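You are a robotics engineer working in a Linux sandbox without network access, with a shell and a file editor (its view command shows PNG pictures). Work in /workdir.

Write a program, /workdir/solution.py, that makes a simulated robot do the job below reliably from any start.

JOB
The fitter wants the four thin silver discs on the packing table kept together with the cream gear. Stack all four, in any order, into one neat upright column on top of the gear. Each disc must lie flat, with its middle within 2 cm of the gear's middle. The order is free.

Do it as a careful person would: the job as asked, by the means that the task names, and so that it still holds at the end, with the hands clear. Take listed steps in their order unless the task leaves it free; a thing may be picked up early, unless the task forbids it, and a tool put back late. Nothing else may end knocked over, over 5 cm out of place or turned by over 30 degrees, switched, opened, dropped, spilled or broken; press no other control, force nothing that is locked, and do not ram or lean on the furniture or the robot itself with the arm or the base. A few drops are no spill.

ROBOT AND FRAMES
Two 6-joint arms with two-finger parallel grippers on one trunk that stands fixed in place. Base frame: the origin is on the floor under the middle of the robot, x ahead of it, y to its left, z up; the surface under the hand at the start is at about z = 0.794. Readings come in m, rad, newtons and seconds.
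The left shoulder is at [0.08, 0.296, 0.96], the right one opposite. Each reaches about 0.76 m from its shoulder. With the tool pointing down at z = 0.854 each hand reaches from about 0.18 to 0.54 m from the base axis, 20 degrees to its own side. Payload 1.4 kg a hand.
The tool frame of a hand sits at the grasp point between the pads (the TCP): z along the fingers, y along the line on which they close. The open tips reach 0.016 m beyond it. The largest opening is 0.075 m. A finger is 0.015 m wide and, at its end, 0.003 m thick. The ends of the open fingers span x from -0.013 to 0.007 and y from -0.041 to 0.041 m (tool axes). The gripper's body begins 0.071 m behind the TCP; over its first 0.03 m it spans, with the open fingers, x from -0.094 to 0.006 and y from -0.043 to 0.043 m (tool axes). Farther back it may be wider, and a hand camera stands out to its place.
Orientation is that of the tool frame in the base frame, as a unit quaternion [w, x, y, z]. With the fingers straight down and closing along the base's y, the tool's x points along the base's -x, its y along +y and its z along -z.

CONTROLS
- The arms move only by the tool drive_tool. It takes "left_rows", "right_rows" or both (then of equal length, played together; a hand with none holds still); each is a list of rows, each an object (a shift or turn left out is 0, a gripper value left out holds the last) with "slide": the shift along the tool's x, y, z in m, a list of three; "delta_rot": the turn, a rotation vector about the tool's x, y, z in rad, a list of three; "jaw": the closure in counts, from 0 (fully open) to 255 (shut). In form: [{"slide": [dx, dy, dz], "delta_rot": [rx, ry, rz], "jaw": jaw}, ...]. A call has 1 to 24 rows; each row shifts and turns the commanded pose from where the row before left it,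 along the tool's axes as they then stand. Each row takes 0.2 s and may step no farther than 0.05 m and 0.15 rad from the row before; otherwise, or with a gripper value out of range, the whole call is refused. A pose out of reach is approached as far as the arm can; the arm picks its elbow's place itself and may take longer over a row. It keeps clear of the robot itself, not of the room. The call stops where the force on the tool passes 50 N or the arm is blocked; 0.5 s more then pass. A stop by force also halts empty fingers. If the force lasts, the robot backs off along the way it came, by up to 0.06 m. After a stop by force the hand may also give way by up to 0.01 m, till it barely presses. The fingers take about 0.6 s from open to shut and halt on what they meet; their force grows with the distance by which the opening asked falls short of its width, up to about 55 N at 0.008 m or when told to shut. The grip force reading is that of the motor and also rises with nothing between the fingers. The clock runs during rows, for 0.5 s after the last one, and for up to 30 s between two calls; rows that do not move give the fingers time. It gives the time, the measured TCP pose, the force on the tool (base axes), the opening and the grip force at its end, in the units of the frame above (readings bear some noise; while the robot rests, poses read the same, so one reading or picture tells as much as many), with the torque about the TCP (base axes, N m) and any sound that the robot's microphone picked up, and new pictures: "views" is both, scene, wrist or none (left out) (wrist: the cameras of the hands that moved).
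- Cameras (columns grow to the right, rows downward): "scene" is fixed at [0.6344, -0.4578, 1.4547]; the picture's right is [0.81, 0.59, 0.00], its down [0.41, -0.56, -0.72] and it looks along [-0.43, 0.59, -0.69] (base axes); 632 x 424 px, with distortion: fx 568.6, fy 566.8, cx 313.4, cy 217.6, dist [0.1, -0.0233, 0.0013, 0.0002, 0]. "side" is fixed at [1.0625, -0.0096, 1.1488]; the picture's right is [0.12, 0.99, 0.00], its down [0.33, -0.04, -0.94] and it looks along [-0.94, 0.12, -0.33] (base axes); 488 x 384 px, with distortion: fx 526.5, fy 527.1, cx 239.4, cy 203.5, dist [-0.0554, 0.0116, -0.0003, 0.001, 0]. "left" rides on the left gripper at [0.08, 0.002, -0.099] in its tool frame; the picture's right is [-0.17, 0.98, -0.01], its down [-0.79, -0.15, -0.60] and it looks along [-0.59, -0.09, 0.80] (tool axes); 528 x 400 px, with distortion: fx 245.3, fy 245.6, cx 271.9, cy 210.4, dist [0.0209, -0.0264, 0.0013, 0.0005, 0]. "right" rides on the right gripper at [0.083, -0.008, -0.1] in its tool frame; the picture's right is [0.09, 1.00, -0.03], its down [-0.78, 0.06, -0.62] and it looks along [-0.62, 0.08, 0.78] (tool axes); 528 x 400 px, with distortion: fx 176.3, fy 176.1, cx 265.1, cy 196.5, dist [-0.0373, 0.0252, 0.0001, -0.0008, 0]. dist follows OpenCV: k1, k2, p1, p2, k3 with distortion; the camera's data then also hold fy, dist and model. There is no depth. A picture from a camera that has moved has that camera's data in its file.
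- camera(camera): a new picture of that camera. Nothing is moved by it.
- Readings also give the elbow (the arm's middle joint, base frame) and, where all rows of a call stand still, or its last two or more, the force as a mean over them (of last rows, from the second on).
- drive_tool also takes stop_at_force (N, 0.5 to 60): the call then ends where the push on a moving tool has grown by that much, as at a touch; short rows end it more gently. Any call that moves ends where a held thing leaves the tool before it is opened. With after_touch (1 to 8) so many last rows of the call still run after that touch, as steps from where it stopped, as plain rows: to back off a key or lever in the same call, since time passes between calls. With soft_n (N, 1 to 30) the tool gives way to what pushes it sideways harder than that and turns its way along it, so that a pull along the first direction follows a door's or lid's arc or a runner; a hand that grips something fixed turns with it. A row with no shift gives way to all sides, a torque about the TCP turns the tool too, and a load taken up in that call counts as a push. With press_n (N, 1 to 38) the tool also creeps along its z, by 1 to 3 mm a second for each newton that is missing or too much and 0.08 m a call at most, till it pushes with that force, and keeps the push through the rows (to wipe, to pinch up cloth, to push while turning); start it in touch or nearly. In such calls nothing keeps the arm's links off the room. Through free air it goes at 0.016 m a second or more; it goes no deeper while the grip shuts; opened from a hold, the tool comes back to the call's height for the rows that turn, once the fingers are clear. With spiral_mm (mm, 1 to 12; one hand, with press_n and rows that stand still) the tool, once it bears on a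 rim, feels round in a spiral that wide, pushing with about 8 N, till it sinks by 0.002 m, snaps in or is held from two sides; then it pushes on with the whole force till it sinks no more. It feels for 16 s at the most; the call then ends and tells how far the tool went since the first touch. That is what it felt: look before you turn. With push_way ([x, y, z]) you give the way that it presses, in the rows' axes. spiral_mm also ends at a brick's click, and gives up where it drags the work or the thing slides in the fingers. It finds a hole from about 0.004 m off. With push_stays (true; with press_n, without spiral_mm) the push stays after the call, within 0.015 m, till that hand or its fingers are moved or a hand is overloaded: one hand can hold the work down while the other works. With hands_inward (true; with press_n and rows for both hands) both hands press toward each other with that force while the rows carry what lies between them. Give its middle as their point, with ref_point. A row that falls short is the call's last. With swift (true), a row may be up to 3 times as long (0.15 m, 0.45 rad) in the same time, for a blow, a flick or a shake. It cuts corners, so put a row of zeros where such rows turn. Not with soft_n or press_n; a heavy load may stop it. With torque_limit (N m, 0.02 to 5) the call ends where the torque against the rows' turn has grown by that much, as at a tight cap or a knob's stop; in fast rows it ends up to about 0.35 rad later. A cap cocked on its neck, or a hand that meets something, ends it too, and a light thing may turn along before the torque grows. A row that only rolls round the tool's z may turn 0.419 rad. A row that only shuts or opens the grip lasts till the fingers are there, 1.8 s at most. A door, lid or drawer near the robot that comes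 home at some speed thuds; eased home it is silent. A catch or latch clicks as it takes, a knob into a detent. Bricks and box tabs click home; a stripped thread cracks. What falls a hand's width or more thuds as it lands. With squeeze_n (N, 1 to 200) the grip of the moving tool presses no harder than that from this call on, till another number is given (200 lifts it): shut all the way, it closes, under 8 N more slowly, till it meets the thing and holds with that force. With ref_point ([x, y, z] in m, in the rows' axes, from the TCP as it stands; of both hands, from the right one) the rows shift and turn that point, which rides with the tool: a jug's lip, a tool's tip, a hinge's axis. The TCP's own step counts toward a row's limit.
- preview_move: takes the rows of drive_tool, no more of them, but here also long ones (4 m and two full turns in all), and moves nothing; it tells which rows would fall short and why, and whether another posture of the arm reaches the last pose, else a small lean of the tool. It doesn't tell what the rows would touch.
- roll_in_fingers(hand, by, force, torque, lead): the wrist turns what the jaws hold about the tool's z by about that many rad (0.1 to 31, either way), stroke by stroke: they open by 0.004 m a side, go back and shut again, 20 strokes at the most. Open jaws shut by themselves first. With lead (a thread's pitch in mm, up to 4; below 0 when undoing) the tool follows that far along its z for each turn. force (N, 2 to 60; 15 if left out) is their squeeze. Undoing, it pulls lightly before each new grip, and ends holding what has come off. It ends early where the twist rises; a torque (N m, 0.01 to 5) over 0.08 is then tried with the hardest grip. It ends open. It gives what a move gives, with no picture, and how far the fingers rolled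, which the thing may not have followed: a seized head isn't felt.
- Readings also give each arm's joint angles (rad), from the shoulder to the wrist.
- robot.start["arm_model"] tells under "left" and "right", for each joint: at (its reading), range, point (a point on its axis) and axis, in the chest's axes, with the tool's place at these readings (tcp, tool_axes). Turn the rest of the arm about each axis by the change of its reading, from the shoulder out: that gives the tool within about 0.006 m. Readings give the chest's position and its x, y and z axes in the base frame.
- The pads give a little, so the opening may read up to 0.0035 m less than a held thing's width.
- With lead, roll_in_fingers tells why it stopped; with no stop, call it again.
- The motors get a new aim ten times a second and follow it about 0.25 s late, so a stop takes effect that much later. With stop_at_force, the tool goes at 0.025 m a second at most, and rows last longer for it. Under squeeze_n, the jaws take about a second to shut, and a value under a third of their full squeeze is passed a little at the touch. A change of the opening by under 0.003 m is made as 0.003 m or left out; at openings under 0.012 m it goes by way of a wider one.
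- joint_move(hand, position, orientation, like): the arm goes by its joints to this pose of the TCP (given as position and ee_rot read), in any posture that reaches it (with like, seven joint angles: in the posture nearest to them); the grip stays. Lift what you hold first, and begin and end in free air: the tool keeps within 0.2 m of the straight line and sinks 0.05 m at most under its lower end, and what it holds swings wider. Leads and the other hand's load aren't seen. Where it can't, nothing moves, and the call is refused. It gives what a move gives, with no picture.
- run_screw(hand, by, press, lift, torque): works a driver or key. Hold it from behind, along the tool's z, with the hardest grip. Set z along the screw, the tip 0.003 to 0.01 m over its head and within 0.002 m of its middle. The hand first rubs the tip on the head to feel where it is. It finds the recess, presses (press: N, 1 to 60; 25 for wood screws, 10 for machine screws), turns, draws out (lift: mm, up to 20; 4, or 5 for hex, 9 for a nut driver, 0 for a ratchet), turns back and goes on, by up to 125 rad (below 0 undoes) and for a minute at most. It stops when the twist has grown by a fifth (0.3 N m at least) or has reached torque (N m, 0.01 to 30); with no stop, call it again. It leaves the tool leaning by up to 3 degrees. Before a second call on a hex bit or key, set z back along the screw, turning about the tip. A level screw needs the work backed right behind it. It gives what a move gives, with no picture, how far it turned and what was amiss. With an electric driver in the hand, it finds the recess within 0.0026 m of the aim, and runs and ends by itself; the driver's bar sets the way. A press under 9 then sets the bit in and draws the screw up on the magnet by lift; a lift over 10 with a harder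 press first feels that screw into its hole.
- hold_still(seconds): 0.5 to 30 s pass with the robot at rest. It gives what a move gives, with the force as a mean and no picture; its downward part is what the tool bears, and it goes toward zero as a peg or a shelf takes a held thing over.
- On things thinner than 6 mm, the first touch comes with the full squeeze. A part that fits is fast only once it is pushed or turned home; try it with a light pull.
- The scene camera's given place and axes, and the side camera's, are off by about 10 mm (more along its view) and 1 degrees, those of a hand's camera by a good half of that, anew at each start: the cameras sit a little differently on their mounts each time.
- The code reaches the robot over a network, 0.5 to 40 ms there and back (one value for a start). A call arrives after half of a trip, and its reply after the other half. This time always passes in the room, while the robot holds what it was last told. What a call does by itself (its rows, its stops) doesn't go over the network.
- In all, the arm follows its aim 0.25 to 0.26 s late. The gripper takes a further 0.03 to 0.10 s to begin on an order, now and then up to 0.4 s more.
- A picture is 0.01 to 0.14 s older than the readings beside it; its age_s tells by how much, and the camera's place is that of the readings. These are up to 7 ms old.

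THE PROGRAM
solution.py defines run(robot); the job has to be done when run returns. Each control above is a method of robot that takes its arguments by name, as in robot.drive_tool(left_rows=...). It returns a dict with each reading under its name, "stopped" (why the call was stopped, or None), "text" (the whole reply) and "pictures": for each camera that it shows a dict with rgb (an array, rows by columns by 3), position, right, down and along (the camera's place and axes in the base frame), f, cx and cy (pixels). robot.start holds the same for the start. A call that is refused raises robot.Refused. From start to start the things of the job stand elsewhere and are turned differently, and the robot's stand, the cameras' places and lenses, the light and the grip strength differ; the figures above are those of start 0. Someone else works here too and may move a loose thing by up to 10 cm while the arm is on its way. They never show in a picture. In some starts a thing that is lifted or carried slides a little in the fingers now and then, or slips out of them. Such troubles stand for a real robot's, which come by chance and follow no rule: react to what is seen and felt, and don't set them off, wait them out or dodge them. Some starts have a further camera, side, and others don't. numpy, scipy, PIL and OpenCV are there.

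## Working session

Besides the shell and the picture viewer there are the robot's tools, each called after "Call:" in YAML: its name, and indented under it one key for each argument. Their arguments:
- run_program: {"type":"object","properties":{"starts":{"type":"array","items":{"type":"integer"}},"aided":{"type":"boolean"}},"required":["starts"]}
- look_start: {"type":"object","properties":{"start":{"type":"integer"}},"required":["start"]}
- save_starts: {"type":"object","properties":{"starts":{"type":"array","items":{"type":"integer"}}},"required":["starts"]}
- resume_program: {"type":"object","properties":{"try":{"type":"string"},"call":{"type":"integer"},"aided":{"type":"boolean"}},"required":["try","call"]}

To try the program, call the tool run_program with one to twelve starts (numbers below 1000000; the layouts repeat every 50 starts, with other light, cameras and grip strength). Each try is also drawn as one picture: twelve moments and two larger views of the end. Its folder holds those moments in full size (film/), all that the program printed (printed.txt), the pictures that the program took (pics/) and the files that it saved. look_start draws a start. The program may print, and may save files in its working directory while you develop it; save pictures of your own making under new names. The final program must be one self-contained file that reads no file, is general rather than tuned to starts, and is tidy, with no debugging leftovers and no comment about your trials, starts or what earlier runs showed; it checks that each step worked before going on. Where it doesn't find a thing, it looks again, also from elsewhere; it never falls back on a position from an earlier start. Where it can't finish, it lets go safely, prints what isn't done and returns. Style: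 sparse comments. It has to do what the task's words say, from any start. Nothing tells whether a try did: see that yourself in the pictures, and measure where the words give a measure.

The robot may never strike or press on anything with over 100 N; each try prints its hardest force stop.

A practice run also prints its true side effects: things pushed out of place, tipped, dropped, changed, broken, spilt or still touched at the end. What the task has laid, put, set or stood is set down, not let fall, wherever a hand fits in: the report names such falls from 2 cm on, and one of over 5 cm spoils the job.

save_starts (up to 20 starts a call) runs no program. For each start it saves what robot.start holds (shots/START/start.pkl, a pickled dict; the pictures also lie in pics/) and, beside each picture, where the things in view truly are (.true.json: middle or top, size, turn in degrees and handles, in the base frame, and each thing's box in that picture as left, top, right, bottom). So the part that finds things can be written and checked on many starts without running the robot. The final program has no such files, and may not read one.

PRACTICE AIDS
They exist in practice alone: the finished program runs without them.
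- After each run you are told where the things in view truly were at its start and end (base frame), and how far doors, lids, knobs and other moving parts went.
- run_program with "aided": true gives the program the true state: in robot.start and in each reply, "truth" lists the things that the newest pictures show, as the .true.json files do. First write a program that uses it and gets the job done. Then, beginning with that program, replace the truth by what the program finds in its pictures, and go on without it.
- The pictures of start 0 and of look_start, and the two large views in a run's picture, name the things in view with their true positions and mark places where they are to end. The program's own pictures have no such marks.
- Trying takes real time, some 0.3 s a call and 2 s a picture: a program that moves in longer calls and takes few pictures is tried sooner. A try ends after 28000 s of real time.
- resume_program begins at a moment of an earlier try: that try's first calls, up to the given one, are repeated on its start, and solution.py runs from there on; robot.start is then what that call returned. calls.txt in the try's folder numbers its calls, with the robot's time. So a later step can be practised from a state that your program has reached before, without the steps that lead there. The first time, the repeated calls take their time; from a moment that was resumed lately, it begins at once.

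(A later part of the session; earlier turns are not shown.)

```bash
cd /workdir/dev && cat p4_job.py
```

```text
# ---------------------------------------------------------------- the job

@dataclass
class Plan:
    cost: float
    arm: Arm
    disc: Thing
    lean: int = None  # index into LEANS; without one the disc is dragged nearer first


def crowding(gap):
    return np.where(gap > 0, (np.maximum(0.018 - gap, 0) / 0.006) ** 2, np.inf)


class Job:
    def __init__(self, robot):
        self.robot = robot
        self.arms = [Arm(robot, side) for side in ("left", "right")]
        self.things, self.dismissed = [], []
        self.stacked = 0
        self.carrier = self.lean = self.held = None

    @property
    def gear(self):
        return max((t for t in self.things if t.kind == "gear"), key=lambda t: t.score - 10 * t.doubt, default=None)

    @property
    def loose(self):
        """The likeliest discs that still lie on the table."""
        discs = [t for t in self.things if t.kind == "disc" and norm(t.xy - self.gear.xy) < 0.55]
        return sorted(discs, key=lambda t: -t.score)[:max(DISCS - self.stacked, 1)]

    def has_work(self):
        return self.gear is not None and bool(self.carrier or self.loose)

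    # -------- looking

    def note(self, top, doubt):
        """Bring the map up to date with a picture; returns what the picture shows."""
        found = [thing for thing in top.things()
                 if sum(t.doubt == doubt and norm(t.xy - thing.xy) < 0.01 for t in self.dismissed) < 2]
        old, self.things = self.things, []
        for thing in found:
            thing.doubt = doubt
            same = [t for t in old if t.kind == thing.kind and norm(t.xy - thing.xy) < min(t.doubt + doubt, 0.06)]
            match = min(same, key=lambda t: norm(t.xy - thing.xy), default=thing)
            self.things.append(match if match.doubt < doubt else thing)
            old = [t for t in old if t is not match]
        self.things += [t for t in old if top.share(top.seen, t.xy, t.radius + 0.01) < 0.95
                        or top.share(top.table, t.xy, t.radius) < 0.5]
        return found

    def overview(self, picture):
        self.note(TopView(View(picture), (0.38, 0), (0.56, 1.12), TABLE_GUESS), ROUGH)

    def search(self):
        """Look round for what is left to do; tells whether something was found."""
        for arm in self.arms:
            self.park(arm)
        for camera in ("scene", "side"):
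            if camera in self.robot.start["pictures"]:
                self.overview(self.robot.camera(camera=camera)["pictures"][camera])
                if self.has_work() or (self.gear and self.stacked >= DISCS):
                    return self.has_work()
        for arm in self.arms:
            for angle in np.radians([-40, 0, 40, 80]) * np.sign(arm.chain.foot[1]):
                xy = arm.chain.foot + 0.48 * level(angle)[:2]
                if self.gear is None or norm(xy - self.gear.xy) < 0.45:
                    self.note(TopView(self.look_at(arm, xy, 0.2), xy, (0.35, 0.35), arm.table), FAIR)
                    if self.has_work():
                        return True
        return False

    def park(self, arm):
        if not arm.parked:
            arm.rise(LOOK_H)
            arm.move(np.r_[0.28, 1.15 * arm.chain.foot[1], arm.table + 0.2], attitude(0, 0.2), within=0.04)
            arm.parked = True

    def look_at(self, arm, xy, height=LOOK_H, veer=0.0):
        """Take the hand camera to where it has this place in view."""
        for other in self.arms:
            if other is not arm:
                self.park(other)
        axes = attitude(bearing(xy - arm.chain.foot) + veer, np.radians(np.arange(6, 52, 2)))
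        tips = np.r_[xy, arm.table] + height * axes[:, :, 2] / axes[:, 2:, 2]
        bend = arm.bend(tips, axes)
        if not bend.any():
            raise Setback("a place is too far off to look at")
        best = np.minimum(bend, 0.9).argmax()
        arm.rise(min(height, LOOK_H))
        arm.move(tips[best], axes[best], within=0.025)
        return arm.picture()

    def find(self, arm, thing):
        """Measure a thing of the map with the hand camera; returns it as it now lies."""
        self.things.remove(thing)
        self.dismissed.append(thing)
        for height, veer in ((LOOK_H, 0.0), (0.18, 0.4)):
            view = self.look_at(arm, thing.xy, height, veer)
            found = self.note(TopView(view, thing.xy, (0.25, 0.25), arm.table), FAIR)
            for seen in sorted(found, key=lambda t: norm(t.xy - thing.xy)):
                if seen.kind == thing.kind and norm(seen.xy - thing.xy) < 0.15:
                    arm.acquire(view, seen.xy)
                    self.things = [t for t in self.things if t.kind != seen.kind or norm(t.xy - seen.xy) > 0.03]
                    if arm.sight(view, seen.kind):
                        shift = arm.target[:2] - seen.xy
                        for t in found:
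                            t.xy = t.xy + shift
                        seen.doubt = FINE
                        self.things.append(seen)
                        self.dismissed.remove(thing)
                        return seen
        raise Setback(f"the {thing.kind} is not where it was thought to be")

    # -------- planning

    def clearance(self, arm, points, thing):
        """For each set of points, the least gap to the robot's beam and to all but this thing."""
        gaps = [(np.abs(points) - BEAM).max(-1)]
        for t in self.things:
            if t is not thing:
                top = arm.table + (GEAR_H + self.stacked * DISC_H if t.kind == "gear" else t.height)
                gaps.append(np.maximum(norm(points[..., :2] - t.xy) - t.radius, points[..., 2] - top))
        return np.min(gaps, axis=(0, -1))

    def stances(self, arm, thing):
        """The tip's place at a thing, with the cost and the tool axes of each lean and heading."""
        axes = attitude(*(grid.ravel() for grid in np.meshgrid(bearing(thing.xy - arm.chain.foot) + VEERS, LEANS)))
        tip = np.r_[thing.xy, arm.table + COLUMN_H * (thing.kind == "gear")]
        bend = arm.bend(tip, axes) * (arm.bend(tip + 0.03 * UP, axes) > 0)
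        shake = np.where(bend > 0, 8 * np.maximum(1.35 - bend, 0) ** 2, np.inf)  # a straight arm jerks
        cost = shake + crowding(self.clearance(arm, tip + arm.outline(STRADDLE) @ axes.transpose(0, 2, 1), thing))
        cost = cost.reshape(len(LEANS), -1) + VEERS ** 2 + 3 * LEANS[:, None] ** 2 + norm(thing.xy - arm.chain.foot)
        return tip, cost, axes.reshape(*cost.shape, 3, 3)

    def costs(self, arm, thing):
        return self.stances(arm, thing)[1].min(1)

    def stance(self, arm, thing, lean):
        tip, cost, axes = self.stances(arm, thing)
        for i in np.argsort(cost[lean]):
            if np.isfinite(cost[lean, i]) and arm.may_descend(tip, axes[lean, i]):
                return axes[lean, i]
        raise Setback(f"the hand finds no room at the {thing.kind}")

    def drag_way(self, arm, disc):
        """The cost, the tool axes and the pull of the best way to draw a far disc nearer."""
        away, tip = disc.xy - arm.chain.foot, np.r_[disc.xy, arm.table + DISC_H]
        best = (np.inf, None, None)
        if norm(away) > 0.58:
            veers, leans, spins = np.radians(np.meshgrid(range(-30, 31, 15), range(26, 55, 4), (-90, 90))).reshape(3, -1)
            options = attitude(bearing(away) + veers, leans, spins)
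            for i in np.flatnonzero(arm.bend(tip, options)):
                hand = np.vstack([arm.outline(0) @ options[i].T, DISC_R * CIRCLE[::6] - DISC_H * UP])
                for turn in np.radians([0, -20, 20, -40, 40]):
                    pull = -level(bearing(away) + turn) * np.clip(norm(away) - 0.57, 0.05, 0.12)
                    swept = np.vstack([tip + hand + s * pull for s in np.linspace(0, 1, 6)])
                    cost = crowding(self.clearance(arm, swept, disc) - 0.004) + turn ** 2 + veers[i] ** 2 + leans[i]
                    best = min(best, (DRAG_COST + cost, options[i], pull), key=lambda way: way[0])
        return best

    def plans(self, arms, discs):
        """The cheapest way toward the gear for each disc."""
        placing = {arm: self.costs(arm, self.gear) for arm in self.arms}
        least = np.min(list(placing.values()))
        for disc in discs:
            plans = []
            for arm in arms:
                costs = self.costs(arm, disc) + np.minimum(placing[arm], least + RELAY_COST)
                plans.append(Plan(costs.min(), arm, disc, costs.argmin()))
            if min(plan.cost for plan in plans) > least + DRAG_COST:
                plans += [Plan(least + self.drag_way(arm, disc)[0], arm, disc) for arm in arms]
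            yield min(plans, key=lambda plan: plan.cost)

    # -------- handling

    def close_in(self, arm, axes, heights):
        """Come down over the sighted disc, measuring it anew at each height."""
        for height in heights:
            tip = arm.target + height * UP + max(height - 0.06, 0) * (axes[:, 2] / axes[2, 2] - UP)
            if height == heights[0]:
                arm.move(tip, axes)
            else:
                arm.nudge(tip - arm.tip, axes)
            if not arm.sight(arm.picture(), "disc"):
                raise Setback("the disc is no longer where it was")

    def drag(self, arm, disc):
        """Draw a far disc nearer with a fingertip on its top; on its side the hand reaches farther."""
        _, axes, pull = self.drag_way(arm, disc)
        ahead = level(bearing(axes[:, 2]))
        over = 0.075 * (UP - ahead)
        arm.move(arm.target + over, attitude(bearing(ahead), LEANS[-1]))
        if not arm.sight(arm.picture(), "disc"):
            raise Setback("the disc is no longer where it was")
        arm.grip(0)
        arm.move(arm.target + over, axes)
        spot = DISC_H * UP + TIP[0] * axes[:, 0] - 0.003 * ahead
        arm.move(arm.target + spot + 0.05 * UP - 0.015 * ahead, axes)
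        arm.lower(lambda: arm.target + spot, axes, to_touch=True)
        arm.nudge(1.1 * pull - 0.003 * UP)
        disc.xy, disc.doubt = (arm.tip - spot)[:2], FAIR
        arm.rise(CARRY_H)
        arm.grip(OPEN)

    def pick(self, arm, disc, lean):
        axes = self.stance(arm, disc, lean)
        self.close_in(arm, axes, (0.09, 0.055, 0.03))
        arm.grip(STRADDLE)
        short = level(bearing(axes[:, 2])) * np.interp(LEANS[lean], np.radians([12, 45]), [0.005, 0])
        arm.lower(lambda: arm.target - short, axes, to_touch=True)
        arm.grip(0)
        if not arm.holds_disc():
            raise Setback("the fingers missed the disc")
        arm.observe(np.eye(11)[2:3], arm.tip[2] - arm.table, 0.001)
        self.held = np.r_[(arm.target - arm.tip)[:2], 0] @ arm.axes * [1, 0, 1]
        self.things.remove(disc)
        self.carrier, self.lean = arm, lean
        arm.rise(CARRY_H)

    def check_hold(self, arm, view):
        if not arm.holds_disc():
            raise Setback("the disc slipped out")
        place, slant, quality = arm.disc_near(view, arm.tip + arm.axes @ self.held, [0.003, 0.003, 0.001], 0.05)
        if quality > GOOD_FIT:
            self.held = (place - arm.tip) @ arm.axes * [1, 0, 1]

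    def put_aside(self, arm):
        """Set the held disc down where it can be taken again with a grip that suits the gear."""
        way = self.gear.xy - arm.tip[:2]
        across = unit(way[::-1] * [1, -1])
        spots = [Thing("disc", arm.tip[:2] + s * way + side * across, DISC_R, DISC_H, doubt=FAIR)
                 for side in (0, 0.05, -0.05, 0.1, -0.1) for s in np.linspace(0, 1, 6)]
        spots = [spot for spot in spots if all(norm(spot.xy - t.xy) > t.radius + 0.055 for t in self.things)]
        spots = [spot for spot in spots if self.costs(arm, spot)[self.lean] < 5]
        if not spots:
            raise Setback("there is no free place to set the disc down")
        spot = min(self.plans(self.arms, spots), key=lambda plan: plan.cost).disc
        axes = self.stance(arm, spot, self.lean)
        arm.move(np.r_[spot.xy, arm.table + CARRY_H], axes)
        arm.lower(lambda: np.r_[spot.xy, arm.table], axes, to_touch=True)
        self.things.append(spot)
        self.release(arm)

    def stack(self, arm):
        gear = self.gear
        axes = self.stance(arm, gear, self.lean)
        arm.move(np.r_[gear.xy, arm.table + CARRY_H], axes)
        view = arm.picture()
        self.check_hold(arm, view)
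        arm.expect(gear.xy, 0.015)
        if not arm.sight(view, "gear"):
            self.find(arm, gear)
            return
        arm.nudge(arm.target + CARRY_H * UP - arm.tip, axes)
        view = arm.picture()
        self.check_hold(arm, view)
        if not arm.sight(view, "gear"):
            raise Setback("the gear is no longer where it was")
        top = GEAR_H + self.stacked * DISC_H + HOVER
        if arm.lower(lambda: arm.target + top * UP - arm.axes @ self.held, axes, to_touch=False):
            arm.nudge(0.022 * UP)
        gear.xy, gear.doubt = arm.target[:2], FINE
        self.release(arm)
        self.stacked += 1
        self.inspect(arm)

    def release(self, arm):
        self.carrier = None
        arm.grip(STRADDLE)
        arm.rise(CARRY_H)
        arm.grip(OPEN)

    def inspect(self, arm):
        view = arm.picture()
        arm.sight(view, "gear")
        top = GEAR_H + (self.stacked - 1) * DISC_H
        arm.disc_near(view, arm.target + top * UP, [0.005, 0.005, 0.004], 0.03)

    # -------- the whole

    def step(self):
        if self.carrier:
            least = min(self.costs(arm, self.gear).min() for arm in self.arms)
            if self.costs(self.carrier, self.gear)[self.lean] > least + RELAY_COST + 1:
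                return self.put_aside(self.carrier)
            return self.stack(self.carrier)
        if self.gear.doubt == ROUGH:
            return self.find(min(self.arms, key=lambda arm: norm(self.gear.xy - arm.chain.foot)), self.gear)
        first = min(self.plans(self.arms, self.loose), key=lambda plan: plan.cost - 2 * DRAG_COST * (plan.lean is None))
        arm, disc = first.arm, self.find(first.arm, first.disc)
        if self.gear is None:
            return
        plan, best = (next(self.plans(arms, [disc])) for arms in ([arm], self.arms))
        if plan.cost > best.cost + 0.5 and (first.disc.doubt > FINE or norm(disc.xy - first.disc.xy) > 0.04):
            return
        if not np.isfinite(plan.cost):
            raise Setback("no hand can get at a disc")
        if plan.lean is None:
            return self.drag(arm, disc)
        self.pick(arm, disc, plan.lean)

    def recover(self):
        for arm in self.arms:
            if not arm.parked:
                arm.send([{}])
                if arm is self.carrier and arm.holds_disc():
                    arm.rise(CARRY_H)
                    continue
                if arm is self.carrier:
                    self.things.append(Thing("disc", arm.tip[:2], DISC_R, DISC_H, doubt=ROUGH))
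                self.release(arm)

    def work(self):
        self.overview(self.robot.start["pictures"]["scene"])
        for _ in range(30):
            try:
                if not (self.has_work() or self.search()):
                    break
                self.step()
            except Setback as why:
                print(f"Trying again: {why}"[:60])
                self.recover()
        for arm in self.arms:
            self.park(arm)


def run(robot):
    Job(robot).work()
```

```bash
cd /workdir/dev && cat harness.py build.sh; ls /workdir/runs | tail -15
```

```text
# ================= DEV HARNESS =================
import pickle as _pk, traceback as _tb, time as _time, copy as _copy
np.set_printoptions(precision=4, suppress=True, linewidth=220)
_S = dict(calls=[], truth=None, f=None, t=0, depth=0)
def _log(*a):
    print('[%3d %6.1f]' % (len(_S['calls']), _S['t']), '  ' * _S['depth'], *a, file=_S['f'], flush=True)
class _Rob:
    def __init__(s, r):
        s.r = r; s.start = r.start; s.Refused = r.Refused; _S['truth'] = r.start.get('truth')
    def __getattr__(s, name):
        def call(**kw):
            try:
                rep = getattr(s.r, name)(**kw)
            except s.r.Refused as e:
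                _S['calls'].append((name, kw, str(e))); _log('REFUSED', e); raise
            _S['calls'].append((name, kw, rep)); _S['t'] = rep.get('t', _S['t'])
            if 'truth' in rep: _S['truth'] = rep['truth']
            odd = {k: v for k, v in rep.items() if not k.startswith(('left_', 'right_', 'chest')) and 'joints allow' not in k and name != 'preview_move' and k not in ('t', 'text', 'pictures', 'truth', 'stopped', 'taken')}
            if rep.get('stopped') or odd: _log('NOTE', odd)
            return rep
        return call
def _mm(v): return np.round(np.asarray(v) * 1e3, 1)
def _near(name, p):
    c = [t for t in (_S['truth'] or []) if name in t['name']]
    return min(c, key=lambda t: norm(np.array(t['centre']) - p)) if c else None
def _fmt(a):
    if isinstance(a, Arm): return a.side
    if isinstance(a, Thing): return '%s(%.3f,%.3f s%.2f d%.2f)' % (a.kind, *a.xy, a.score, a.doubt)
    if isinstance(a, (list, tuple)): return '[' + ' '.join(_fmt(x) for x in a) + ']'
    if isinstance(a, (View, TopView, dict)) or callable(a): return ''
    if isinstance(a, np.ndarray) and a.shape == (3, 3): return 'head%.0f lean%.0f' % (np.degrees(bearing(a[:, 2])), np.degrees(np.arccos(-a[2, 2])))
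    if isinstance(a, float): return '%.4f' % a
    return str(a)
def _wrap(cls, name, post=None, pre=True):
    if not hasattr(cls, name): return
    f = getattr(cls, name)
    def g(self, *a, **k):
        if pre: _log(name, _fmt(self) if isinstance(self, Arm) else '', *map(_fmt, a), k or '')
        _S['depth'] += 1
        try: r = f(self, *a, **k)
        except Setback as e:
            if pre: _log('SETBACK', e)
            raise
        finally: _S['depth'] -= 1
        if post: post(self, r, *a, **k)
        return r
    setattr(cls, name, g)
def _wrapf(name):
    f = globals()[name]
    def g(*a):
        r = f(*a); _S['q'] = r[2]; _S['fit'] = (name, a, r)
        if 'onfit' in _S: _S['onfit'](name, a, r)
        return r
    globals()[name] = g
_wrapf('fit_rim'); _wrapf('fit_gear')
def _p_sight(a, r, view, kind):
    t = _near(kind, a.target)
    _log('sight', a.side, kind, r, 'q%.2f' % _S['q'], 'tgt', a.target, 'sd', _mm(np.sqrt(np.diag(a.spread)[:3])), 'h', _mm(a.tip[2] - a.table),
         'tgt-true', _mm(a.target - np.r_[t['centre'][:2], t['foot_top_z'][0]]) if t else '', 'rot', np.degrees(a.J[3:] @ a.offsets).round(1), 'sc', a.belief[9:].round(3), 'lens', len(a.lens_readings))
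def _p_near(a, r, view, place, *rest):
    t = _near('disc', place + 0.01 * UP)
    _log('disc_near q%.2f' % r[2], 'shift', _mm(r[0] - place), 'slant', np.degrees(r[1]).round(1), 'true tilt', t and t['tilt'])
def _p_state(j, r, *a, **k):
    g = _near('gear', np.zeros(3))
    if g: _log('COLUMN', [(_mm(np.array(t['centre']) - np.r_[g['centre'][:2], g['foot_top_z'][1]]).tolist(), t['tilt']) for t in sorted(_S['truth'], key=lambda t: t['centre'][2]) if 'disc' in t['name'] and norm(np.array(t['centre']) - g['centre']) < 0.06], 'gear', g['centre'], '->', _fmt(r))
_wrap(Arm, 'sight', _p_sight, False)
_wrap(Arm, 'disc_near', _p_near, False)
def _p_lower(a, r, goal, axes, **k):
    t, g = _near('disc', a.tip), _near('gear', a.tip)
    _log('lowered', k, r, 'tip-goal', _mm(a.tip - goal()), 'h', _mm(a.tip[2] - a.table), 'elbow %.2f' % a.q[2],
         ('TRUEHOVER', _mm(np.array(t['centre']) - g['centre'] - [0, 0, 0.0133 + 0.005 * _S['job'].stacked]).tolist(), t['tilt']) if t and g and not k['to_touch'] else '')
_wrap(Arm, 'lower', _p_lower, False)
_wrap(Job, '__init__', lambda j, r, *a: _S.update(job=j), False)
_wrap(Arm, 'grip', lambda a, r, w, *x: _log('grip', w, '->', a.width, 'tip-tgt', _mm(a.tip - a.target)), False)
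_wrap(Job, 'note', lambda j, r, *a, **k: _log('map', _fmt(j.things)), False)
_wrap(Job, 'inspect', _p_state)
_wrap(Job, 'stance', lambda j, r, *a: _log('stance', _fmt(r)), False)
def _p_pic(a, r):
    if a.width < 0.01:
        t = _near('disc', a.tip); _log('pic tip', a.tip, 'aim-tip', _mm(a.aim_tip - a.tip), t and t['centre'], t and t['tilt'])
_wrap(Arm, 'picture', _p_pic, False)
for _n in ('survey', 'find', 'pick', 'stack', 'recover', 'drag', 'relay', 'put_aside', 'sweep', 'search', 'reseat', 'release'): _wrap(Job, _n)
_run = run
def run(robot):
    _S['f'] = open(_S.get('out', 'dev.txt'), 'w'); t0 = _time.process_time()
    try: _run(_Rob(robot))
    except Exception: _log(_tb.format_exc()); print(_tb.format_exc()[-600:])
    _log('cpu', _time.process_time() - t0)
    if 'out' not in _S: _pk.dump((robot.start, _S['calls']), open('log.pkl', 'wb'))
#!/bin/bash
cd /workdir/dev
cat p0_head.py p1_vision.py p2_fit.py p3_arm.py p4_job.py > final.py
if [ "$1" = final ]; then cp final.py ../solution.py; else cat final.py harness.py $1 > ../solution.py; fi
python -c "import ast;ast.parse(open('/workdir/solution.py').read())"; wc -l final.py
008_start3
008_start8
009_start15
010_start1
010_start15
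010_start2
010_start22
010_start3
010_start35
010_start4
010_start5
010_start6
010_start7
010_start8
010_start9
```

```bash
cd /workdir/runs; for s in 1 2 3 4 5 6 7 8 9 15 22 35; do echo "== $s $(tail -1 010_start$s/dev.txt)"; grep -n "SETBACK\|NOTE" 010_start$s/dev.txt | cut -c1-150; done
```

```text
== 1 [283  347.2]  cpu 16.689735505
138:[277  337.8]    SETBACK a place is too far off to look at
== 2 [318  404.1]  cpu 17.999817928
116:[239  307.3]    NOTE {'left hand out of reach, approached as far as the arm can': 'row 5 (row 5: the arm is stretched; short by 0.005 m and 0.017 
117:[239  307.3]    SETBACK left hand out of reach, approached as far as the arm can
== 3 [235  261.6]  cpu 13.449907417
13:[ 12   18.5]    SETBACK the disc is no longer where it was
51:[ 69   84.4]    SETBACK the disc is no longer where it was
117:[185  206.2]    NOTE {'stopped in row 1 (right hand)': 'the held thing left the tool; the commanded pose is now the measured one'}
118:[185  206.2]    SETBACK stopped in row 1 (right hand): the held thing left the tool; the commanded pose is now the measured one
149:[234  261.6]    SETBACK a place is too far off to look at
== 4 [176  190.2]  cpu 9.497437956999999
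== 5 [216  236.5]  cpu 12.486871107
117:[211  230.6]    SETBACK the disc is not where it was thought to be
== 6 [192  214.7]  cpu 11.964304777999999
62:[ 95  103.3]    SETBACK the disc is no longer where it was
120:[187  207.0]    SETBACK the disc is not where it was thought to be
== 7 [186  193.3]  cpu 10.078779438
97:[167  173.7]    SETBACK the gear is no longer where it was
== 8 [245  272.2]  cpu 15.892815680000002
9:[  6   12.5]    NOTE {'right hand out of reach, approached as far as the arm can': 'row 4 (row 4: the arm is stretched; short by 0.025 m and 0.07 ra
10:[  6   12.5]    SETBACK right hand out of reach, approached as far as the arm can
38:[ 30   43.1]    SETBACK the disc is no longer where it was
154:[240  265.8]    SETBACK the disc is not where it was thought to be
== 9 [181  190.5]  cpu 10.288697239
== 15 [224  243.4]  cpu 13.419538466
== 22 [206  230.8]  cpu 11.225619507
== 35 [185  206.8]  cpu 10.109349494
47:[ 79   90.7]    SETBACK the gear is no longer where it was
```

```bash
cd /workdir/runs; grep -v " map " 010_start3/dev.txt | cut -c1-190 | head -120
```

```text
[  0    0.0]  find  right gear(0.234,-0.845 s1.00 d0.06) 
[  3    8.1]    sight right gear True q0.99 tgt [ 0.2398 -0.8524  0.7908] sd [ 7.6 14.1 10.5] h 147.0 tgt-true [11.8 -5.4  2.8] rot [-0.6 -0.1  0. ] sc [0.    0.017] lens 1
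[  3    8.1]  find  right disc(0.229,-0.636 s0.55 d0.06) 
[  5   11.3]    sight right disc True q0.80 tgt [ 0.2281 -0.6371  0.7829] sd [5.2 6.1 5.2] h 142.3 tgt-true [ 8.1  1.9 -5.1] rot [-0.7 -0.7  0.1] sc [-0.004  0.038] lens 2
[  5   11.3]  pick  right disc(0.228,-0.637 s0.55 d0.01) 6 
[  6   11.3]    stance head-63 lean36
[  8   14.3]    sight right disc True q0.89 tgt [ 0.2312 -0.6383  0.7836] sd [2.1 2.3 3. ] h 89.5 tgt-true [11.2  0.7 -4.4] rot [ 0.2 -1.3  0.3] sc [-0.01   0.035] lens 2
[ 10   16.5]    sight right disc True q0.87 tgt [ 0.2329 -0.6405  0.782 ] sd [1.1 1.8 1.9] h 57.9 tgt-true [12.9 -1.5 -6. ] rot [ 0.5 -1.7  0.2] sc [-0.011  0.032] lens 2
[ 12   18.5]    sight right disc False q0.24 tgt [ 0.2334 -0.6414  0.7814] sd [1.4 2.1 2.1] h 35.1 tgt-true [13.4 -2.4 -6.6] rot [ 0.5 -1.6  0.3] sc [-0.011  0.032] lens 3
[ 12   18.5]    SETBACK the disc is no longer where it was
[ 12   18.5]  recover  
[ 13   19.4]    release  right 
[ 14   21.3]      grip 0.056 -> 0.0559 tip-tgt [ 1.9 -2.1 33.8]
[ 17   24.7]      grip 0.075 -> 0.0749 tip-tgt [ 2.7 -1.  76.6]
[ 17   24.7]  find  right disc(0.228,-0.637 s0.55 d0.01) 
[ 20   29.7]    sight right disc True q0.75 tgt [ 0.2208 -0.6286  0.7861] sd [2.4 2.9 3.3] h 139.4 tgt-true [ 0.8 10.4 -1.9] rot [ 0.1 -1.7 -0.7] sc [-0.008  0.032] lens 4
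[ 20   29.7]  pick  right disc(0.221,-0.629 s0.50 d0.01) 6 
[ 21   29.7]    stance head-64 lean36
[ 23   32.8]    sight right disc True q0.82 tgt [ 0.222  -0.6309  0.7816] sd [1.6 2.2 2.3] h 93.4 tgt-true [ 2.   8.1 -6.4] rot [ 0.5 -1.8  0.1] sc [-0.005  0.031] lens 4
[ 25   35.2]    sight right disc True q0.89 tgt [ 0.2229 -0.631   0.7818] sd [1.1 1.8 1.7] h 58.3 tgt-true [ 2.9  8.  -6.2] rot [ 0.8 -1.8  0.5] sc [-0.006  0.031] lens 4
[ 27   37.2]    sight right disc True q0.87 tgt [ 0.2233 -0.6308  0.7829] sd [0.9 1.7 1.1] h 31.4 tgt-true [ 3.3  8.2 -5.1] rot [ 0.4 -2.1  0.5] sc [-0.01   0.031] lens 5
[ 28   39.3]    grip 0.056 -> 0.0559 tip-tgt [-0.8 -1.2 30.1]
[ 39   47.6]    lowered {'to_touch': True} True tip-goal [ 0.1 -0.5  0.5] h 0.5 elbow 2.38 
[ 41   51.1]    grip 0 -> 0.0389 tip-tgt [ 10.1 -15.7   0.9]
[ 43   54.7]  stack  right 
[ 44   54.7]    stance head-72 lean36
[ 46   57.9]    disc_near q0.85 shift [ 2.4 -3.8  1.2] slant [ 0.9 -0.1] true tilt 3
[ 46   57.9]    sight right gear True q0.93 tgt [ 0.2311 -0.837   0.7886] sd [1.4 3.1 3. ] h 69.5 tgt-true [ 3.1 10.   0.6] rot [-0.2 -2.3  0.4] sc [-0.013  0.054] lens 5
[ 48   59.8]    disc_near q0.63 shift [ 2.5  0.2 -0.1] slant [1.9 1.3] true tilt 6
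[ 48   59.8]    sight right gear True q0.95 tgt [ 0.2304 -0.8369  0.7893] sd [1.1 2.6 2.2] h 54.0 tgt-true [ 2.4 10.1  1.3] rot [-0.3 -2.2  0.7] sc [-0.013  0.043] lens 5
[ 54   64.7]    lowered {'to_touch': False} False tip-goal [ 0.2 -1.2  1.2] h 22.6 elbow 1.17 ('TRUEHOVER', [5.0, -14.0, 2.7], 4)
[ 54   64.7]    release  right 
[ 55   66.9]      grip 0.056 -> 0.0554 tip-tgt [  5.8 -14.5  23.4]
[ 58   71.1]      grip 0.075 -> 0.0749 tip-tgt [  5.7 -14.5  75.8]
[ 58   71.1]    inspect  right 
[ 59   71.8]      sight right gear True q0.95 tgt [ 0.2311 -0.8356  0.7904] sd [1.2 2.4 2.3] h 75.0 tgt-true [ 3.1 11.4  2.4] rot [-0.4 -2.1  0.9] sc [-0.013  0.041] lens 5
[ 59   71.8]      disc_near q0.85 shift [  4.7 -11.8   1. ] slant [0.4 0.4] true tilt 0
[ 59   71.8]    COLUMN [([6.0, -14.0, 2.0], 0)] gear [0.228, -0.847, 0.799] -> None
[ 59   71.8]  find  right disc(0.046,-0.780 s0.57 d0.03) 
[ 62   77.3]    sight right disc True q0.83 tgt [ 0.0653 -0.7833  0.7921] sd [2.2 3.  3.1] h 138.1 tgt-true [ 7.3 11.7  4.1] rot [-1.5 -2.1  0.2] sc [-0.013  0.039] lens 6
[ 62   77.3]  pick  right disc(0.065,-0.783 s0.52 d0.01) 6 
[ 63   77.3]    stance head-89 lean36
[ 65   80.2]    sight right disc True q0.83 tgt [ 0.0666 -0.7849  0.7879] sd [1.2 2.  1.9] h 86.5 tgt-true [ 8.6 10.1 -0.1] rot [-0.9 -2.1  1.4] sc [-0.012  0.043] lens 7
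[ 67   82.4]    sight right disc True q0.87 tgt [ 0.0659 -0.7844  0.7872] sd [0.7 1.6 1.4] h 62.8 tgt-true [ 7.9 10.6 -0.8] rot [-0.2 -2.1  1. ] sc [-0.012  0.048] lens 7
[ 69   84.4]    sight right disc False q0.20 tgt [ 0.066  -0.7852  0.7871] sd [1.  1.8 1.6] h 35.7 tgt-true [ 86.  -27.2  -0.9] rot [-0.2 -2.1  1.1] sc [-0.012  0.048] lens 7
[ 69   84.4]    SETBACK the disc is no longer where it was
[ 69   84.4]  recover  
[ 70   85.2]    release  right 
[ 71   87.0]      grip 0.056 -> 0.0559 tip-tgt [ 0.  -3.4 33.8]
[ 74   90.6]      grip 0.075 -> 0.0749 tip-tgt [ 0.5 -1.5 75.9]
[ 74   90.6]  find  right disc(0.065,-0.783 s0.52 d0.01) 
[ 77   95.3]    sight right disc True q0.82 tgt [-0.0118 -0.7441  0.7906] sd [2.1 3.3 2.5] h 143.5 tgt-true [ 8.2 13.9  2.6] rot [-0.5 -2.5  0.2] sc [-0.01   0.046] lens 7
[ 77   95.3]  pick  right disc(-0.012,-0.744 s0.58 d0.01) 5 
[ 78   95.3]    stance head-99 lean32
[ 80   98.1]    sight right disc True q0.91 tgt [-0.011  -0.7443  0.7895] sd [1.1 1.9 1.9] h 85.1 tgt-true [ 9.  13.7  1.5] rot [-0.4 -2.3  0.9] sc [-0.01   0.047] lens 7
[ 82  100.1]    sight right disc True q0.91 tgt [-0.0122 -0.7441  0.7895] sd [0.7 1.4 1.4] h 63.8 tgt-true [ 7.8 13.9  1.5] rot [-0.4 -2.2  0.6] sc [-0.009  0.049] lens 7
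[ 84  102.1]    sight right disc True q0.87 tgt [-0.013  -0.7458  0.7885] sd [0.4 1.4 1. ] h 33.8 tgt-true [ 7.  12.2  0.5] rot [-0.5 -2.   0.5] sc [-0.008  0.048] lens 7
[ 85  104.0]    grip 0.056 -> 0.0559 tip-tgt [-0.3 -0.7 31.8]
[ 97  113.0]    lowered {'to_touch': True} True tip-goal [-0.3 -1.5 -1.2] h -1.2 elbow 1.92 
[ 99  115.8]    grip 0 -> 0.0396 tip-tgt [ -1.2 -13.5  -0.5]
[101  118.9]  stack  right 
[102  118.9]    stance head-72 lean32
[104  122.4]    disc_near q0.80 shift [ 2.2 -3.6  1.1] slant [-1.1  1.6] true tilt 1
[104  122.4]    sight right gear True q0.93 tgt [ 0.2313 -0.8342  0.7908] sd [1.2 2.7 2.5] h 75.3 tgt-true [ 3.3 12.8  2.8] rot [ 0.3 -2.1  0.5] sc [-0.007  0.04 ] lens 7
[106  124.0]    disc_near q0.87 shift [0.3 0.1 0. ] slant [-0.3  0.4] true tilt 2
[106  124.0]    sight right gear True q0.87 tgt [ 0.232  -0.8338  0.791 ] sd [1.1 2.4 2.3] h 68.4 tgt-true [ 4.  13.2  3. ] rot [ 0.4 -2.2  0.4] sc [-0.007  0.035] lens 7
[111  128.2]    lowered {'to_touch': False} False tip-goal [ 0.  -0.3  1.5] h 28.6 elbow 1.09 ('TRUEHOVER', [2.0, -7.0, 3.7], 2)
[111  128.2]    release  right 
[112  129.5]      grip 0.056 -> 0.0557 tip-tgt [ 2.8 -9.  28.5]
[115  133.1]      grip 0.075 -> 0.0746 tip-tgt [ 1.9 -7.9 77.5]
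[115  133.1]    inspect  right 
[116  133.9]      sight right gear True q0.94 tgt [ 0.2314 -0.834   0.7921] sd [1.1 2.3 2.4] h 76.7 tgt-true [ 3.4 13.   4.1] rot [ 0.3 -2.2  0.3] sc [-0.007  0.033] lens 7
[116  133.9]      disc_near q0.80 shift [ 1.3 -5.4 -0.2] slant [-1.1 -0.7] true tilt 0
[116  133.9]    COLUMN [([6.0, -15.0, 2.0], 0), ([1.0, -6.0, 7.0], 0)] gear [0.228, -0.847, 0.799] -> None
[116  133.9]  find  right disc(0.098,-0.879 s0.61 d0.03) 
[119  138.7]    sight right disc True q0.90 tgt [ 0.091  -0.8876  0.7903] sd [2.4 3.3 2.6] h 144.5 tgt-true [ 6.  13.4  2.3] rot [-0.9 -2.3  0.1] sc [-0.009  0.037] lens 7
[119  138.7]  pick  right disc(0.091,-0.888 s0.63 d0.01) 6 
[120  138.7]    stance head-87 lean36
[122  141.2]    sight right disc True q0.93 tgt [ 0.0898 -0.891   0.7891] sd [1.1 1.9 1.7] h 93.5 tgt-true [ 4.8 10.   1.1] rot [-1.3 -2.1  0.1] sc [-0.009  0.038] lens 7
[124  143.4]    sight right disc True q0.90 tgt [ 0.0902 -0.8918  0.7891] sd [0.5 1.4 1.1] h 52.3 tgt-true [5.2 9.2 1.1] rot [-1.3 -2.1  0.1] sc [-0.008  0.039] lens 7
[126  145.2]    sight right disc True q0.86 tgt [ 0.0901 -0.8915  0.7888] sd [0.4 1.3 0.8] h 35.9 tgt-true [5.1 9.5 0.8] rot [-1.1 -2.1  0.2] sc [-0.008  0.04 ] lens 7
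[127  147.1]    grip 0.056 -> 0.0557 tip-tgt [ 0.4 -3.9 34.7]
[138  155.5]    lowered {'to_touch': True} True tip-goal [ 0.7 -0.4 -0. ] h -0.0 elbow 1.08 
[140  158.3]    grip 0 -> 0.0391 tip-tgt [ 2.  -7.   0.4]
[142  161.6]  stack  right 
[143  161.6]    stance head-72 lean36
[146  165.4]    disc_near q0.87 shift [-0.3  0.8 -0.2] slant [-1.1 -0.1] true tilt 3
[146  165.4]    sight right gear True q0.94 tgt [ 0.2314 -0.8367  0.7893] sd [1.  2.3 1.9] h 60.7 tgt-true [ 3.4 10.3  1.3] rot [-0.6 -2.4  0.1] sc [-0.009  0.034] lens 7
[148  167.0]    disc_near q0.87 shift [ 1.  -2.4  0.6] slant [2.3 0.8] true tilt 2
[148  167.0]    sight right gear True q0.91 tgt [ 0.231  -0.8367  0.7895] sd [0.9 2.1 1.8] h 71.1 tgt-true [ 3.  10.3  1.5] rot [-0.7 -2.5  0. ] sc [-0.009  0.033] lens 7
[153  171.5]    lowered {'to_touch': False} False tip-goal [-0.1  0.7 -0.1] h 33.2 elbow 1.21 ('TRUEHOVER', [2.0, -2.0, 2.7], 2)
[153  171.5]    release  right 
[154  173.2]      grip 0.056 -> 0.0562 tip-tgt [ 2.1 -4.3 33.6]
[157  177.0]      grip 0.075 -> 0.0749 tip-tgt [ 0.5 -3.5 75.4]
[157  177.0]    inspect  right 
[158  177.8]      sight right gear True q0.96 tgt [ 0.2309 -0.8366  0.7902] sd [1.  2.  1.9] h 74.8 tgt-true [ 2.9 10.4  2.2] rot [-0.8 -2.5 -0. ] sc [-0.009  0.034] lens 7
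[158  177.8]      disc_near q0.85 shift [ 0.6 -1.  -0.2] slant [-0.7 -0.1] true tilt 0
[158  177.8]    COLUMN [([6.0, -15.0, 2.0], 0), ([1.0, -6.0, 7.0], 0), ([1.0, -2.0, 12.0], 0)] gear [0.228, -0.847, 0.799] -> None
[158  177.8]  find  right disc(0.394,-0.793 s0.75 d0.03) 
[161  182.7]    sight right disc True q0.88 tgt [ 0.4081 -0.7759  0.7897] sd [2.5 3.  2.6] h 153.5 tgt-true [2.1 8.1 1.7] rot [-0.6 -3.1 -0.2] sc [-0.01   0.037] lens 7
[161  182.7]  pick  right disc(0.408,-0.776 s0.58 d0.01) 7 
[162  182.7]    stance head-54 lean40
[164  185.3]    sight right disc True q0.83 tgt [ 0.4097 -0.775   0.7864] sd [1.5 1.7 1.7] h 91.8 tgt-true [ 3.7  9.  -1.6] rot [-0.3 -2.9  0.7] sc [-0.01   0.042] lens 7
[166  187.5]    sight right disc True q0.89 tgt [ 0.4095 -0.7751  0.7857] sd [1.  1.2 1.2] h 61.1 tgt-true [ 3.5  8.9 -2.3] rot [-0.1 -2.7  0.7] sc [-0.01   0.043] lens 7
[168  189.5]    sight right disc True q0.87 tgt [ 0.4087 -0.7754  0.7856] sd [0.9 1.1 0.8] h 34.3 tgt-true [ 2.7  8.6 -2.4] rot [-0.4 -2.7  0.7] sc [-0.009  0.043] lens 7
[169  191.4]    grip 0.056 -> 0.0557 tip-tgt [ 3.5 -3.  34. ]
[181  200.4]    lowered {'to_touch': True} True tip-goal [ 0.6 -0.  -1. ] h -1.0 elbow 1.23 
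[183  203.5]    grip 0 -> 0.0384 tip-tgt [ 8.5 -8.4 -0.1]
[185  206.2]    NOTE {'stopped in row 1 (right hand)': 'the held thing left the tool; the commanded pose is now the measured one'}
[185  206.2]    SETBACK stopped in row 1 (right hand): the held thing left the tool; the commanded pose is now the measured one
[185  206.2]  recover  
[186  207.0]    release  right 
[187  208.5]      grip 0.056 -> 0.0557 tip-tgt [-1.6  4.7 40. ]
[190  211.7]      grip 0.075 -> 0.0749 tip-tgt [-2.9  7.6 76.4]
[190  211.7]  find  right disc(0.408,-0.770 s1.00 d0.06) 
[193  215.9]    sight right disc True q0.88 tgt [ 0.4076 -0.7737  0.7873] sd [2.4 2.6 2.2] h 143.2 tgt-true [ 2.6  8.3 -0.7] rot [-0.4 -2.9  0.3] sc [-0.009  0.042] lens 7
[193  215.9]  pick  right disc(0.408,-0.774 s0.62 d0.01) 7 
[194  215.9]    stance head-54 lean40
[196  218.6]    sight right disc True q0.83 tgt [ 0.4073 -0.7743  0.7852] sd [1.4 1.6 1.6] h 96.9 tgt-true [ 2.3  7.7 -2.8] rot [-0.2 -2.6  0.4] sc [-0.009  0.043] lens 7
[198  221.2]    sight right disc True q0.89 tgt [ 0.4069 -0.7743  0.7855] sd [1.  1.2 1. ] h 50.3 tgt-true [ 1.9  7.7 -2.5] rot [-0.3 -2.6  0.4] sc [-0.009  0.043] lens 7
```

```bash
cd /workdir/runs; for s in 1 2 3 4 5 6 7 8 9 15 22 35; do echo "== $s"; grep  "grip 0 \|TRUEHOVER\|lowered.*True}" 010_start$s/dev.txt | sed -e "s/{'to_touch': //; s/  */ /g" | cut -c1-120 | awk '/lowered True/{a=$0; sub(/.*tip-goal/,"",a); next} /grip 0/{b=$0; sub(/.*->/,"",b); next} {c=$0; sub(/.*tip-goal/,"",c); print a " |" b " |" c}' ; done
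```

```text
== 1
 [ 0.7 -0. 1.5] h 1.5 elbow 2.18  | 0.0394 tip-tgt [12.1 -0.5 1.3] | [-0.9 1.3 -1. ] h 21.6 elbow 1.07 ('TRUEHOVER', [3.0, -1.0, 3.7], 3)
 [0.1 0. 0.3] h 0.3 elbow 1.53  | 0.0382 tip-tgt [ 4.5 -2.6 0.9] | [-0.3 -0. 1.5] h 29.9 elbow 1.05 ('TRUEHOVER', [2.0, -1.0, -4.3], 0)
 [-0.1 0.1 0.6] h 0.6 elbow 1.36  | 0.0394 tip-tgt [9. 0.9 0.6] | [-0.3 -0.1 -0.8] h 32.3 elbow 1.21 ('TRUEHOVER', [2.0, -1.0, -9.3], 0)
 [-0.8 1.3 0.8] h 0.8 elbow 1.24  | 0.0384 tip-tgt [ 5.3 -2.5 1.4] | [-1.7 0.3 0.7] h 40.6 elbow 1.32 ('TRUEHOVER', [2.0, -1.0, -4.3], 0)
== 2
 [ 0.4 -0.6 -4.3] h -4.3 elbow 2.39  | 0.0391 tip-tgt [-2.6 -0.9 -4.1] | [-0.8 -0.2 1.6] h 26.1 elbow 1.50 ('TRUEHOVER', [-4.0, -1.0, 7.7], 1)
 [ 0.6 -0.3 -2. ] h -2.0 elbow 1.42  | 0.0391 tip-tgt [-3.8 -1.8 -2.1] | [ 0.3 -0.2 1.9] h 31.8 elbow 1.35 ('TRUEHOVER', [-1.0, -1.0, 5.7], 0)
 [ 0.1 -0.2 -2. ] h -2.0 elbow 1.74  | 0.0391 tip-tgt [ 5.4 -2.8 -1.9] | [-1.5 0.7 -0.4] h 33.3 elbow 1.17 ('TRUEHOVER', [-1.0, 0.0, -0.3], 1)
 [ 1. 0.9 -0.8] h -0.8 elbow 1.21  | 0.0391 tip-tgt [ 2.8 2.7 -0.7] | [ 0.4 -0.1 0.6] h 39.8 elbow 1.84 ('TRUEHOVER', [2.0, -1.0, 3.7], 0)
== 3
 [ 0.1 -0.5 0.5] h 0.5 elbow 2.38  | 0.0389 tip-tgt [ 10.1 -15.7 0.9] | [ 0.2 -1.2 1.2] h 22.6 elbow 1.17 ('TRUEHOVER', [5.0, -14.0, 2.7], 4)
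 [-0.3 -1.5 -1.2] h -1.2 elbow 1.92  | 0.0396 tip-tgt [ -1.2 -13.5 -0.5] | [ 0. -0.3 1.5] h 28.6 elbow 1.09 ('TRUEHOVER', [2.0, -7.0, 3.7], 2)
 [ 0.7 -0.4 -0. ] h -0.0 elbow 1.08  | 0.0391 tip-tgt [ 2. -7. 0.4] | [-0.1 0.7 -0.1] h 33.2 elbow 1.21 ('TRUEHOVER', [2.0, -2.0, 2.7], 2)
 [ 0.8 -0. -1.2] h -1.2 elbow 1.26  | 0.0384 tip-tgt [ 5.9 -6.4 -0.5] | [ 0. -0.5 1.4] h 39.7 elbow 1.29 ('TRUEHOVER', [1.0, -2.0, -5.3], 0)
== 4
 [-0.2 0.2 -3.8] h -3.8 elbow 1.84  | 0.0384 tip-tgt [ 1.2 -0.7 -3.3] | [-1.2 0.1 -0.6] h 23.5 elbow 1.24 ('TRUEHOVER', [-3.0, 0.0, 1.7], 1)
 [ 0.5 -0.4 -2.3] h -2.3 elbow 1.40  | 0.0384 tip-tgt [-0.7 -0.3 -2.3] | [-1.1 0.7 -0.8] h 28.4 elbow 1.36 ('TRUEHOVER', [-1.0, 2.0, 1.7], 2)
 [ 0.6 0.6 -2.2] h -2.2 elbow 2.31  | 0.0384 tip-tgt [-1.3 3.3 -2.4] | [0. 0.9 1.6] h 35.7 elbow 1.11 ('TRUEHOVER', [1.0, 4.0, 4.7], 2)
 [ 0.7 0.2 -0.9] h -0.9 elbow 1.07  | 0.0391 tip-tgt [ 7.4 4. -0.3] | [0.8 0.1 1.3] h 40.9 elbow 1.54 ('TRUEHOVER', [5.0, 6.0, 4.7], 3)
== 5
 [-0.7 -0.4 -1.7] h -1.7 elbow 2.39  | 0.0393 tip-tgt [-4. 2.8 -2.1] | [0.5 0.3 0.9] h 25.5 elbow 1.49 ('TRUEHOVER', [-1.0, 2.0, 6.7], 1)
 [-0.7 0.6 -1.2] h -1.2 elbow 1.43  | 0.0391 tip-tgt [-3.7 3. -1.5] | [ 0.5 -1.3 1.1] h 30.6 elbow 1.35 ('TRUEHOVER', [-1.0, -2.0, 3.7], 1)
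 [-1. 1.1 -2.1] h -2.1 elbow 1.21  | 0.0382 tip-tgt [-0.5 2. -2. ] | [ 1. -1.2 0.2] h 34.0 elbow 1.71 ('TRUEHOVER', [0.0, -1.0, 3.7], 0)
 [-0.2 -2.5 -1. ] h -1.0 elbow 1.14  | 0.0393 tip-tgt [-1.5 -6.9 -0.5] | [-0.5 0.6 1.7] h 40.6 elbow 1.95 ('TRUEHOVER', [1.0, -1.0, 6.7], 1)
== 6
 [ 0.3 0.2 -4.1] h -4.1 elbow 1.55  | 0.0391 tip-tgt [-4.1 0.9 -4.2] | [-0.1 -0.1 0.9] h 24.8 elbow 1.88 ('TRUEHOVER', [-2.0, 1.0, 5.7], 1)
 [-0.4 0.6 -1. ] h -1.0 elbow 1.37  | 0.0385 tip-tgt [ 2. 3. -0.8] | [-0.4 0.3 0.8] h 29.6 elbow 2.21 ('TRUEHOVER', [-1.0, 0.0, 7.7], 1)
 [ 0.2 0. -0. ] h -0.0 elbow 1.17  | 0.039 tip-tgt [ 3. -0.4 0.3] | [-0.2 1. 1.2] h 35.9 elbow 2.33 ('TRUEHOVER', [-2.0, 0.0, -4.3], 0)
 [ 0.7 -0.2 0.2] h 0.2 elbow 1.31  | 0.039 tip-tgt [0.7 0.9 0.1] | [-1.1 -0.5 0.9] h 40.5 elbow 2.25 ('TRUEHOVER', [-2.0, 0.0, 6.7], 1)
== 7
 [ 0.5 0.7 -4.2] h -4.2 elbow 2.24  | 0.0392 tip-tgt [-2.8 -1.2 -4.1] | [ 0.6 -0.1 0.2] h 24.6 elbow 1.38 ('TRUEHOVER', [-1.0, -1.0, 4.7], 0)
 [ 0.7 -0.3 -2.2] h -2.2 elbow 1.73  | 0.0382 tip-tgt [-2.2 -1.4 -2.1] | [-0.4 -0.6 -0.2] h 29.2 elbow 1.33 ('TRUEHOVER', [-1.0, -1.0, 1.7], 1)
 [ 0.4 0.4 -2.5] h -2.5 elbow 1.68  | 0.0382 tip-tgt [ 5. -4.2 -2.2] | [-1.8 0.4 0.4] h 33.9 elbow 1.06 ('TRUEHOVER', [1.0, -4.0, 0.7], 2)
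 [-0.4 0.3 -1. ] h -1.0 elbow 1.85  | 0.0382 tip-tgt [ 9.5 -2.3 -0.4] | [1. 0.9 1.4] h 39.8 elbow 1.11 ('TRUEHOVER', [7.0, -5.0, 2.7], 2)
== 8
 [ 0.1 0. -5.5] h -5.5 elbow 1.54  | 0.0381 tip-tgt [-0.1 -0.7 -5.1] | [ 0.7 -0.6 1.2] h 24.9 elbow 1.48 ('TRUEHOVER', [1.0, -1.0, 2.7], 1)
 [ 0.3 -1. -2.3] h -2.3 elbow 1.26  | 0.0397 tip-tgt [-0.7 0.1 -2. ] | [ 0.1 -0.6 0.4] h 29.8 elbow 1.35 ('TRUEHOVER', [-1.0, -1.0, 4.7], 1)
 [ 0.5 -0.2 -1.2] h -1.2 elbow 1.16  | 0.0381 tip-tgt [ 2.7 -1.1 -1. ] | [-0.7 0.2 1.6] h 36.0 elbow 1.78 ('TRUEHOVER', [5.0, -2.0, 5.7], 1)
 [-1.7 -0.5 0.1] h 0.1 elbow 1.18  | 0.0397 tip-tgt [ 9.9 -2.5 0.6] | [-0.9 0.1 -0.8] h 37.2 elbow 1.53 ('TRUEHOVER', [3.0, -2.0, 0.7], 3)
== 9
 [ 1.1 1.3 -4.8] h -4.8 elbow 1.40  | 0.0383 tip-tgt [ 3. 8. -4.] | [-0.1 0.2 -0.1] h 22.8 elbow 1.93 ('TRUEHOVER', [0.0, -1.0, 6.7], 1)
 [ 0.9 0.3 -0. ] h -0.0 elbow 1.18  | 0.0386 tip-tgt [5.6 5.4 0.7] | [0.9 0.8 0.7] h 29.2 elbow 2.04 ('TRUEHOVER', [1.0, 2.0, 4.7], 2)
 [ 0.8 0.7 -2.7] h -2.7 elbow 1.32  | 0.0383 tip-tgt [ 4.9 6.1 -2.1] | [-1.1 -1.2 -0.4] h 32.5 elbow 1.98 ('TRUEHOVER', [1.0, 2.0, 3.7], 2)
 [-0.4 0.3 -1.1] h -1.1 elbow 1.16  | 0.0383 tip-tgt [ 2.1 6.9 -1. ] | [-0.4 -1.3 0.3] h 38.5 elbow 2.06 ('TRUEHOVER', [3.0, 1.0, 5.7], 1)
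== 15
 [ 0.5 -0.3 0.2] h 0.2 elbow 2.08  | 0.0389 tip-tgt [13.1 -4.2 0.4] | [-0.5 -1.1 -0.6] h 21.7 elbow 0.98 ('TRUEHOVER', [1.0, -3.0, 3.7], 3)
 [-0.3 -0.4 -0.1] h -0.1 elbow 1.73  | 0.0394 tip-tgt [12.1 -5.1 0.5] | [0.1 0.3 1. ] h 27.3 elbow 1.10 ('TRUEHOVER', [8.0, -2.0, 1.7], 1)
 [ 0.9 -0.2 0.5] h 0.5 elbow 1.13  | 0.039 tip-tgt [ 8.2 -6.4 1.2] | [ 0.2 -0. 0.8] h 34.8 elbow 1.57 ('TRUEHOVER', [8.0, -2.0, -5.3], 0)
 [0.9 1. 0.1] h 0.1 elbow 1.80  | 0.0384 tip-tgt [2.5 1.9 0.1] | [-0.1 1.1 0.2] h 39.3 elbow 1.26 ('TRUEHOVER', [7.0, -2.0, -5.3], 0)
== 22
 [ 0.1 -0.3 -3.7] h -3.7 elbow 2.20  | 0.0394 tip-tgt [-2.4 1.7 -3.8] | [-0.9 1.4 -0.6] h 23.8 elbow 1.44 ('TRUEHOVER', [-4.0, 3.0, 7.7], 1)
 [-0.9 0.6 -2.6] h -2.6 elbow 1.40  | 0.0383 tip-tgt [-4.3 0.1 -2.4] | [-0.7 0.4 1.4] h 30.8 elbow 1.25 ('TRUEHOVER', [-1.0, 0.0, 3.7], 1)
 [ 0. -0.3 -1. ] h -1.0 elbow 1.34  | 0.0386 tip-tgt [ 3.1 -4.4 -1.1] | [0.1 0. 0.9] h 34.6 elbow 1.38 ('TRUEHOVER', [0.0, 0.0, 3.7], 1)
 [-0.7 0.6 0.1] h 0.1 elbow 1.14  | 0.0386 tip-tgt [ 9.6 -0.6 0.7] | [-1.4 0.8 0.1] h 39.0 elbow 1.82 ('TRUEHOVER', [4.0, -2.0, 2.7], 2)
== 35
 [ 0.4 0.3 -1.2] h -1.2 elbow 2.29  | 0.0394 tip-tgt [ 9.1 -2.9 -1. ] | [-1.2 0. -1.3] h 22.4 elbow 0.98 ('TRUEHOVER', [2.0, -2.0, 2.7], 3)
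 [ 0.3 0.4 -0.4] h -0.4 elbow 2.42  | 0.0394 tip-tgt [ 2.4 3.8 -0.4] | [-0.6 0.2 0.6] h 29.5 elbow 1.11 ('TRUEHOVER', [-3.0, -1.0, 4.7], 2)
 [ 0.1 -0.2 -1.2] h -1.2 elbow 1.58  | 0.0383 tip-tgt [ 6.3 1.2 -1. ] | [-0.9 -0.4 1.1] h 35.6 elbow 1.10 ('TRUEHOVER', [5.0, 3.0, 3.7], 2)
 [-0.4 -0.6 -0.4] h -0.4 elbow 1.55  | 0.0394 tip-tgt [ 0.6 -0.2 -0.1] | [-0.3 0.8 1.2] h 40.7 elbow 1.07 ('TRUEHOVER', [-1.0, 2.0, 3.7], 1)
```

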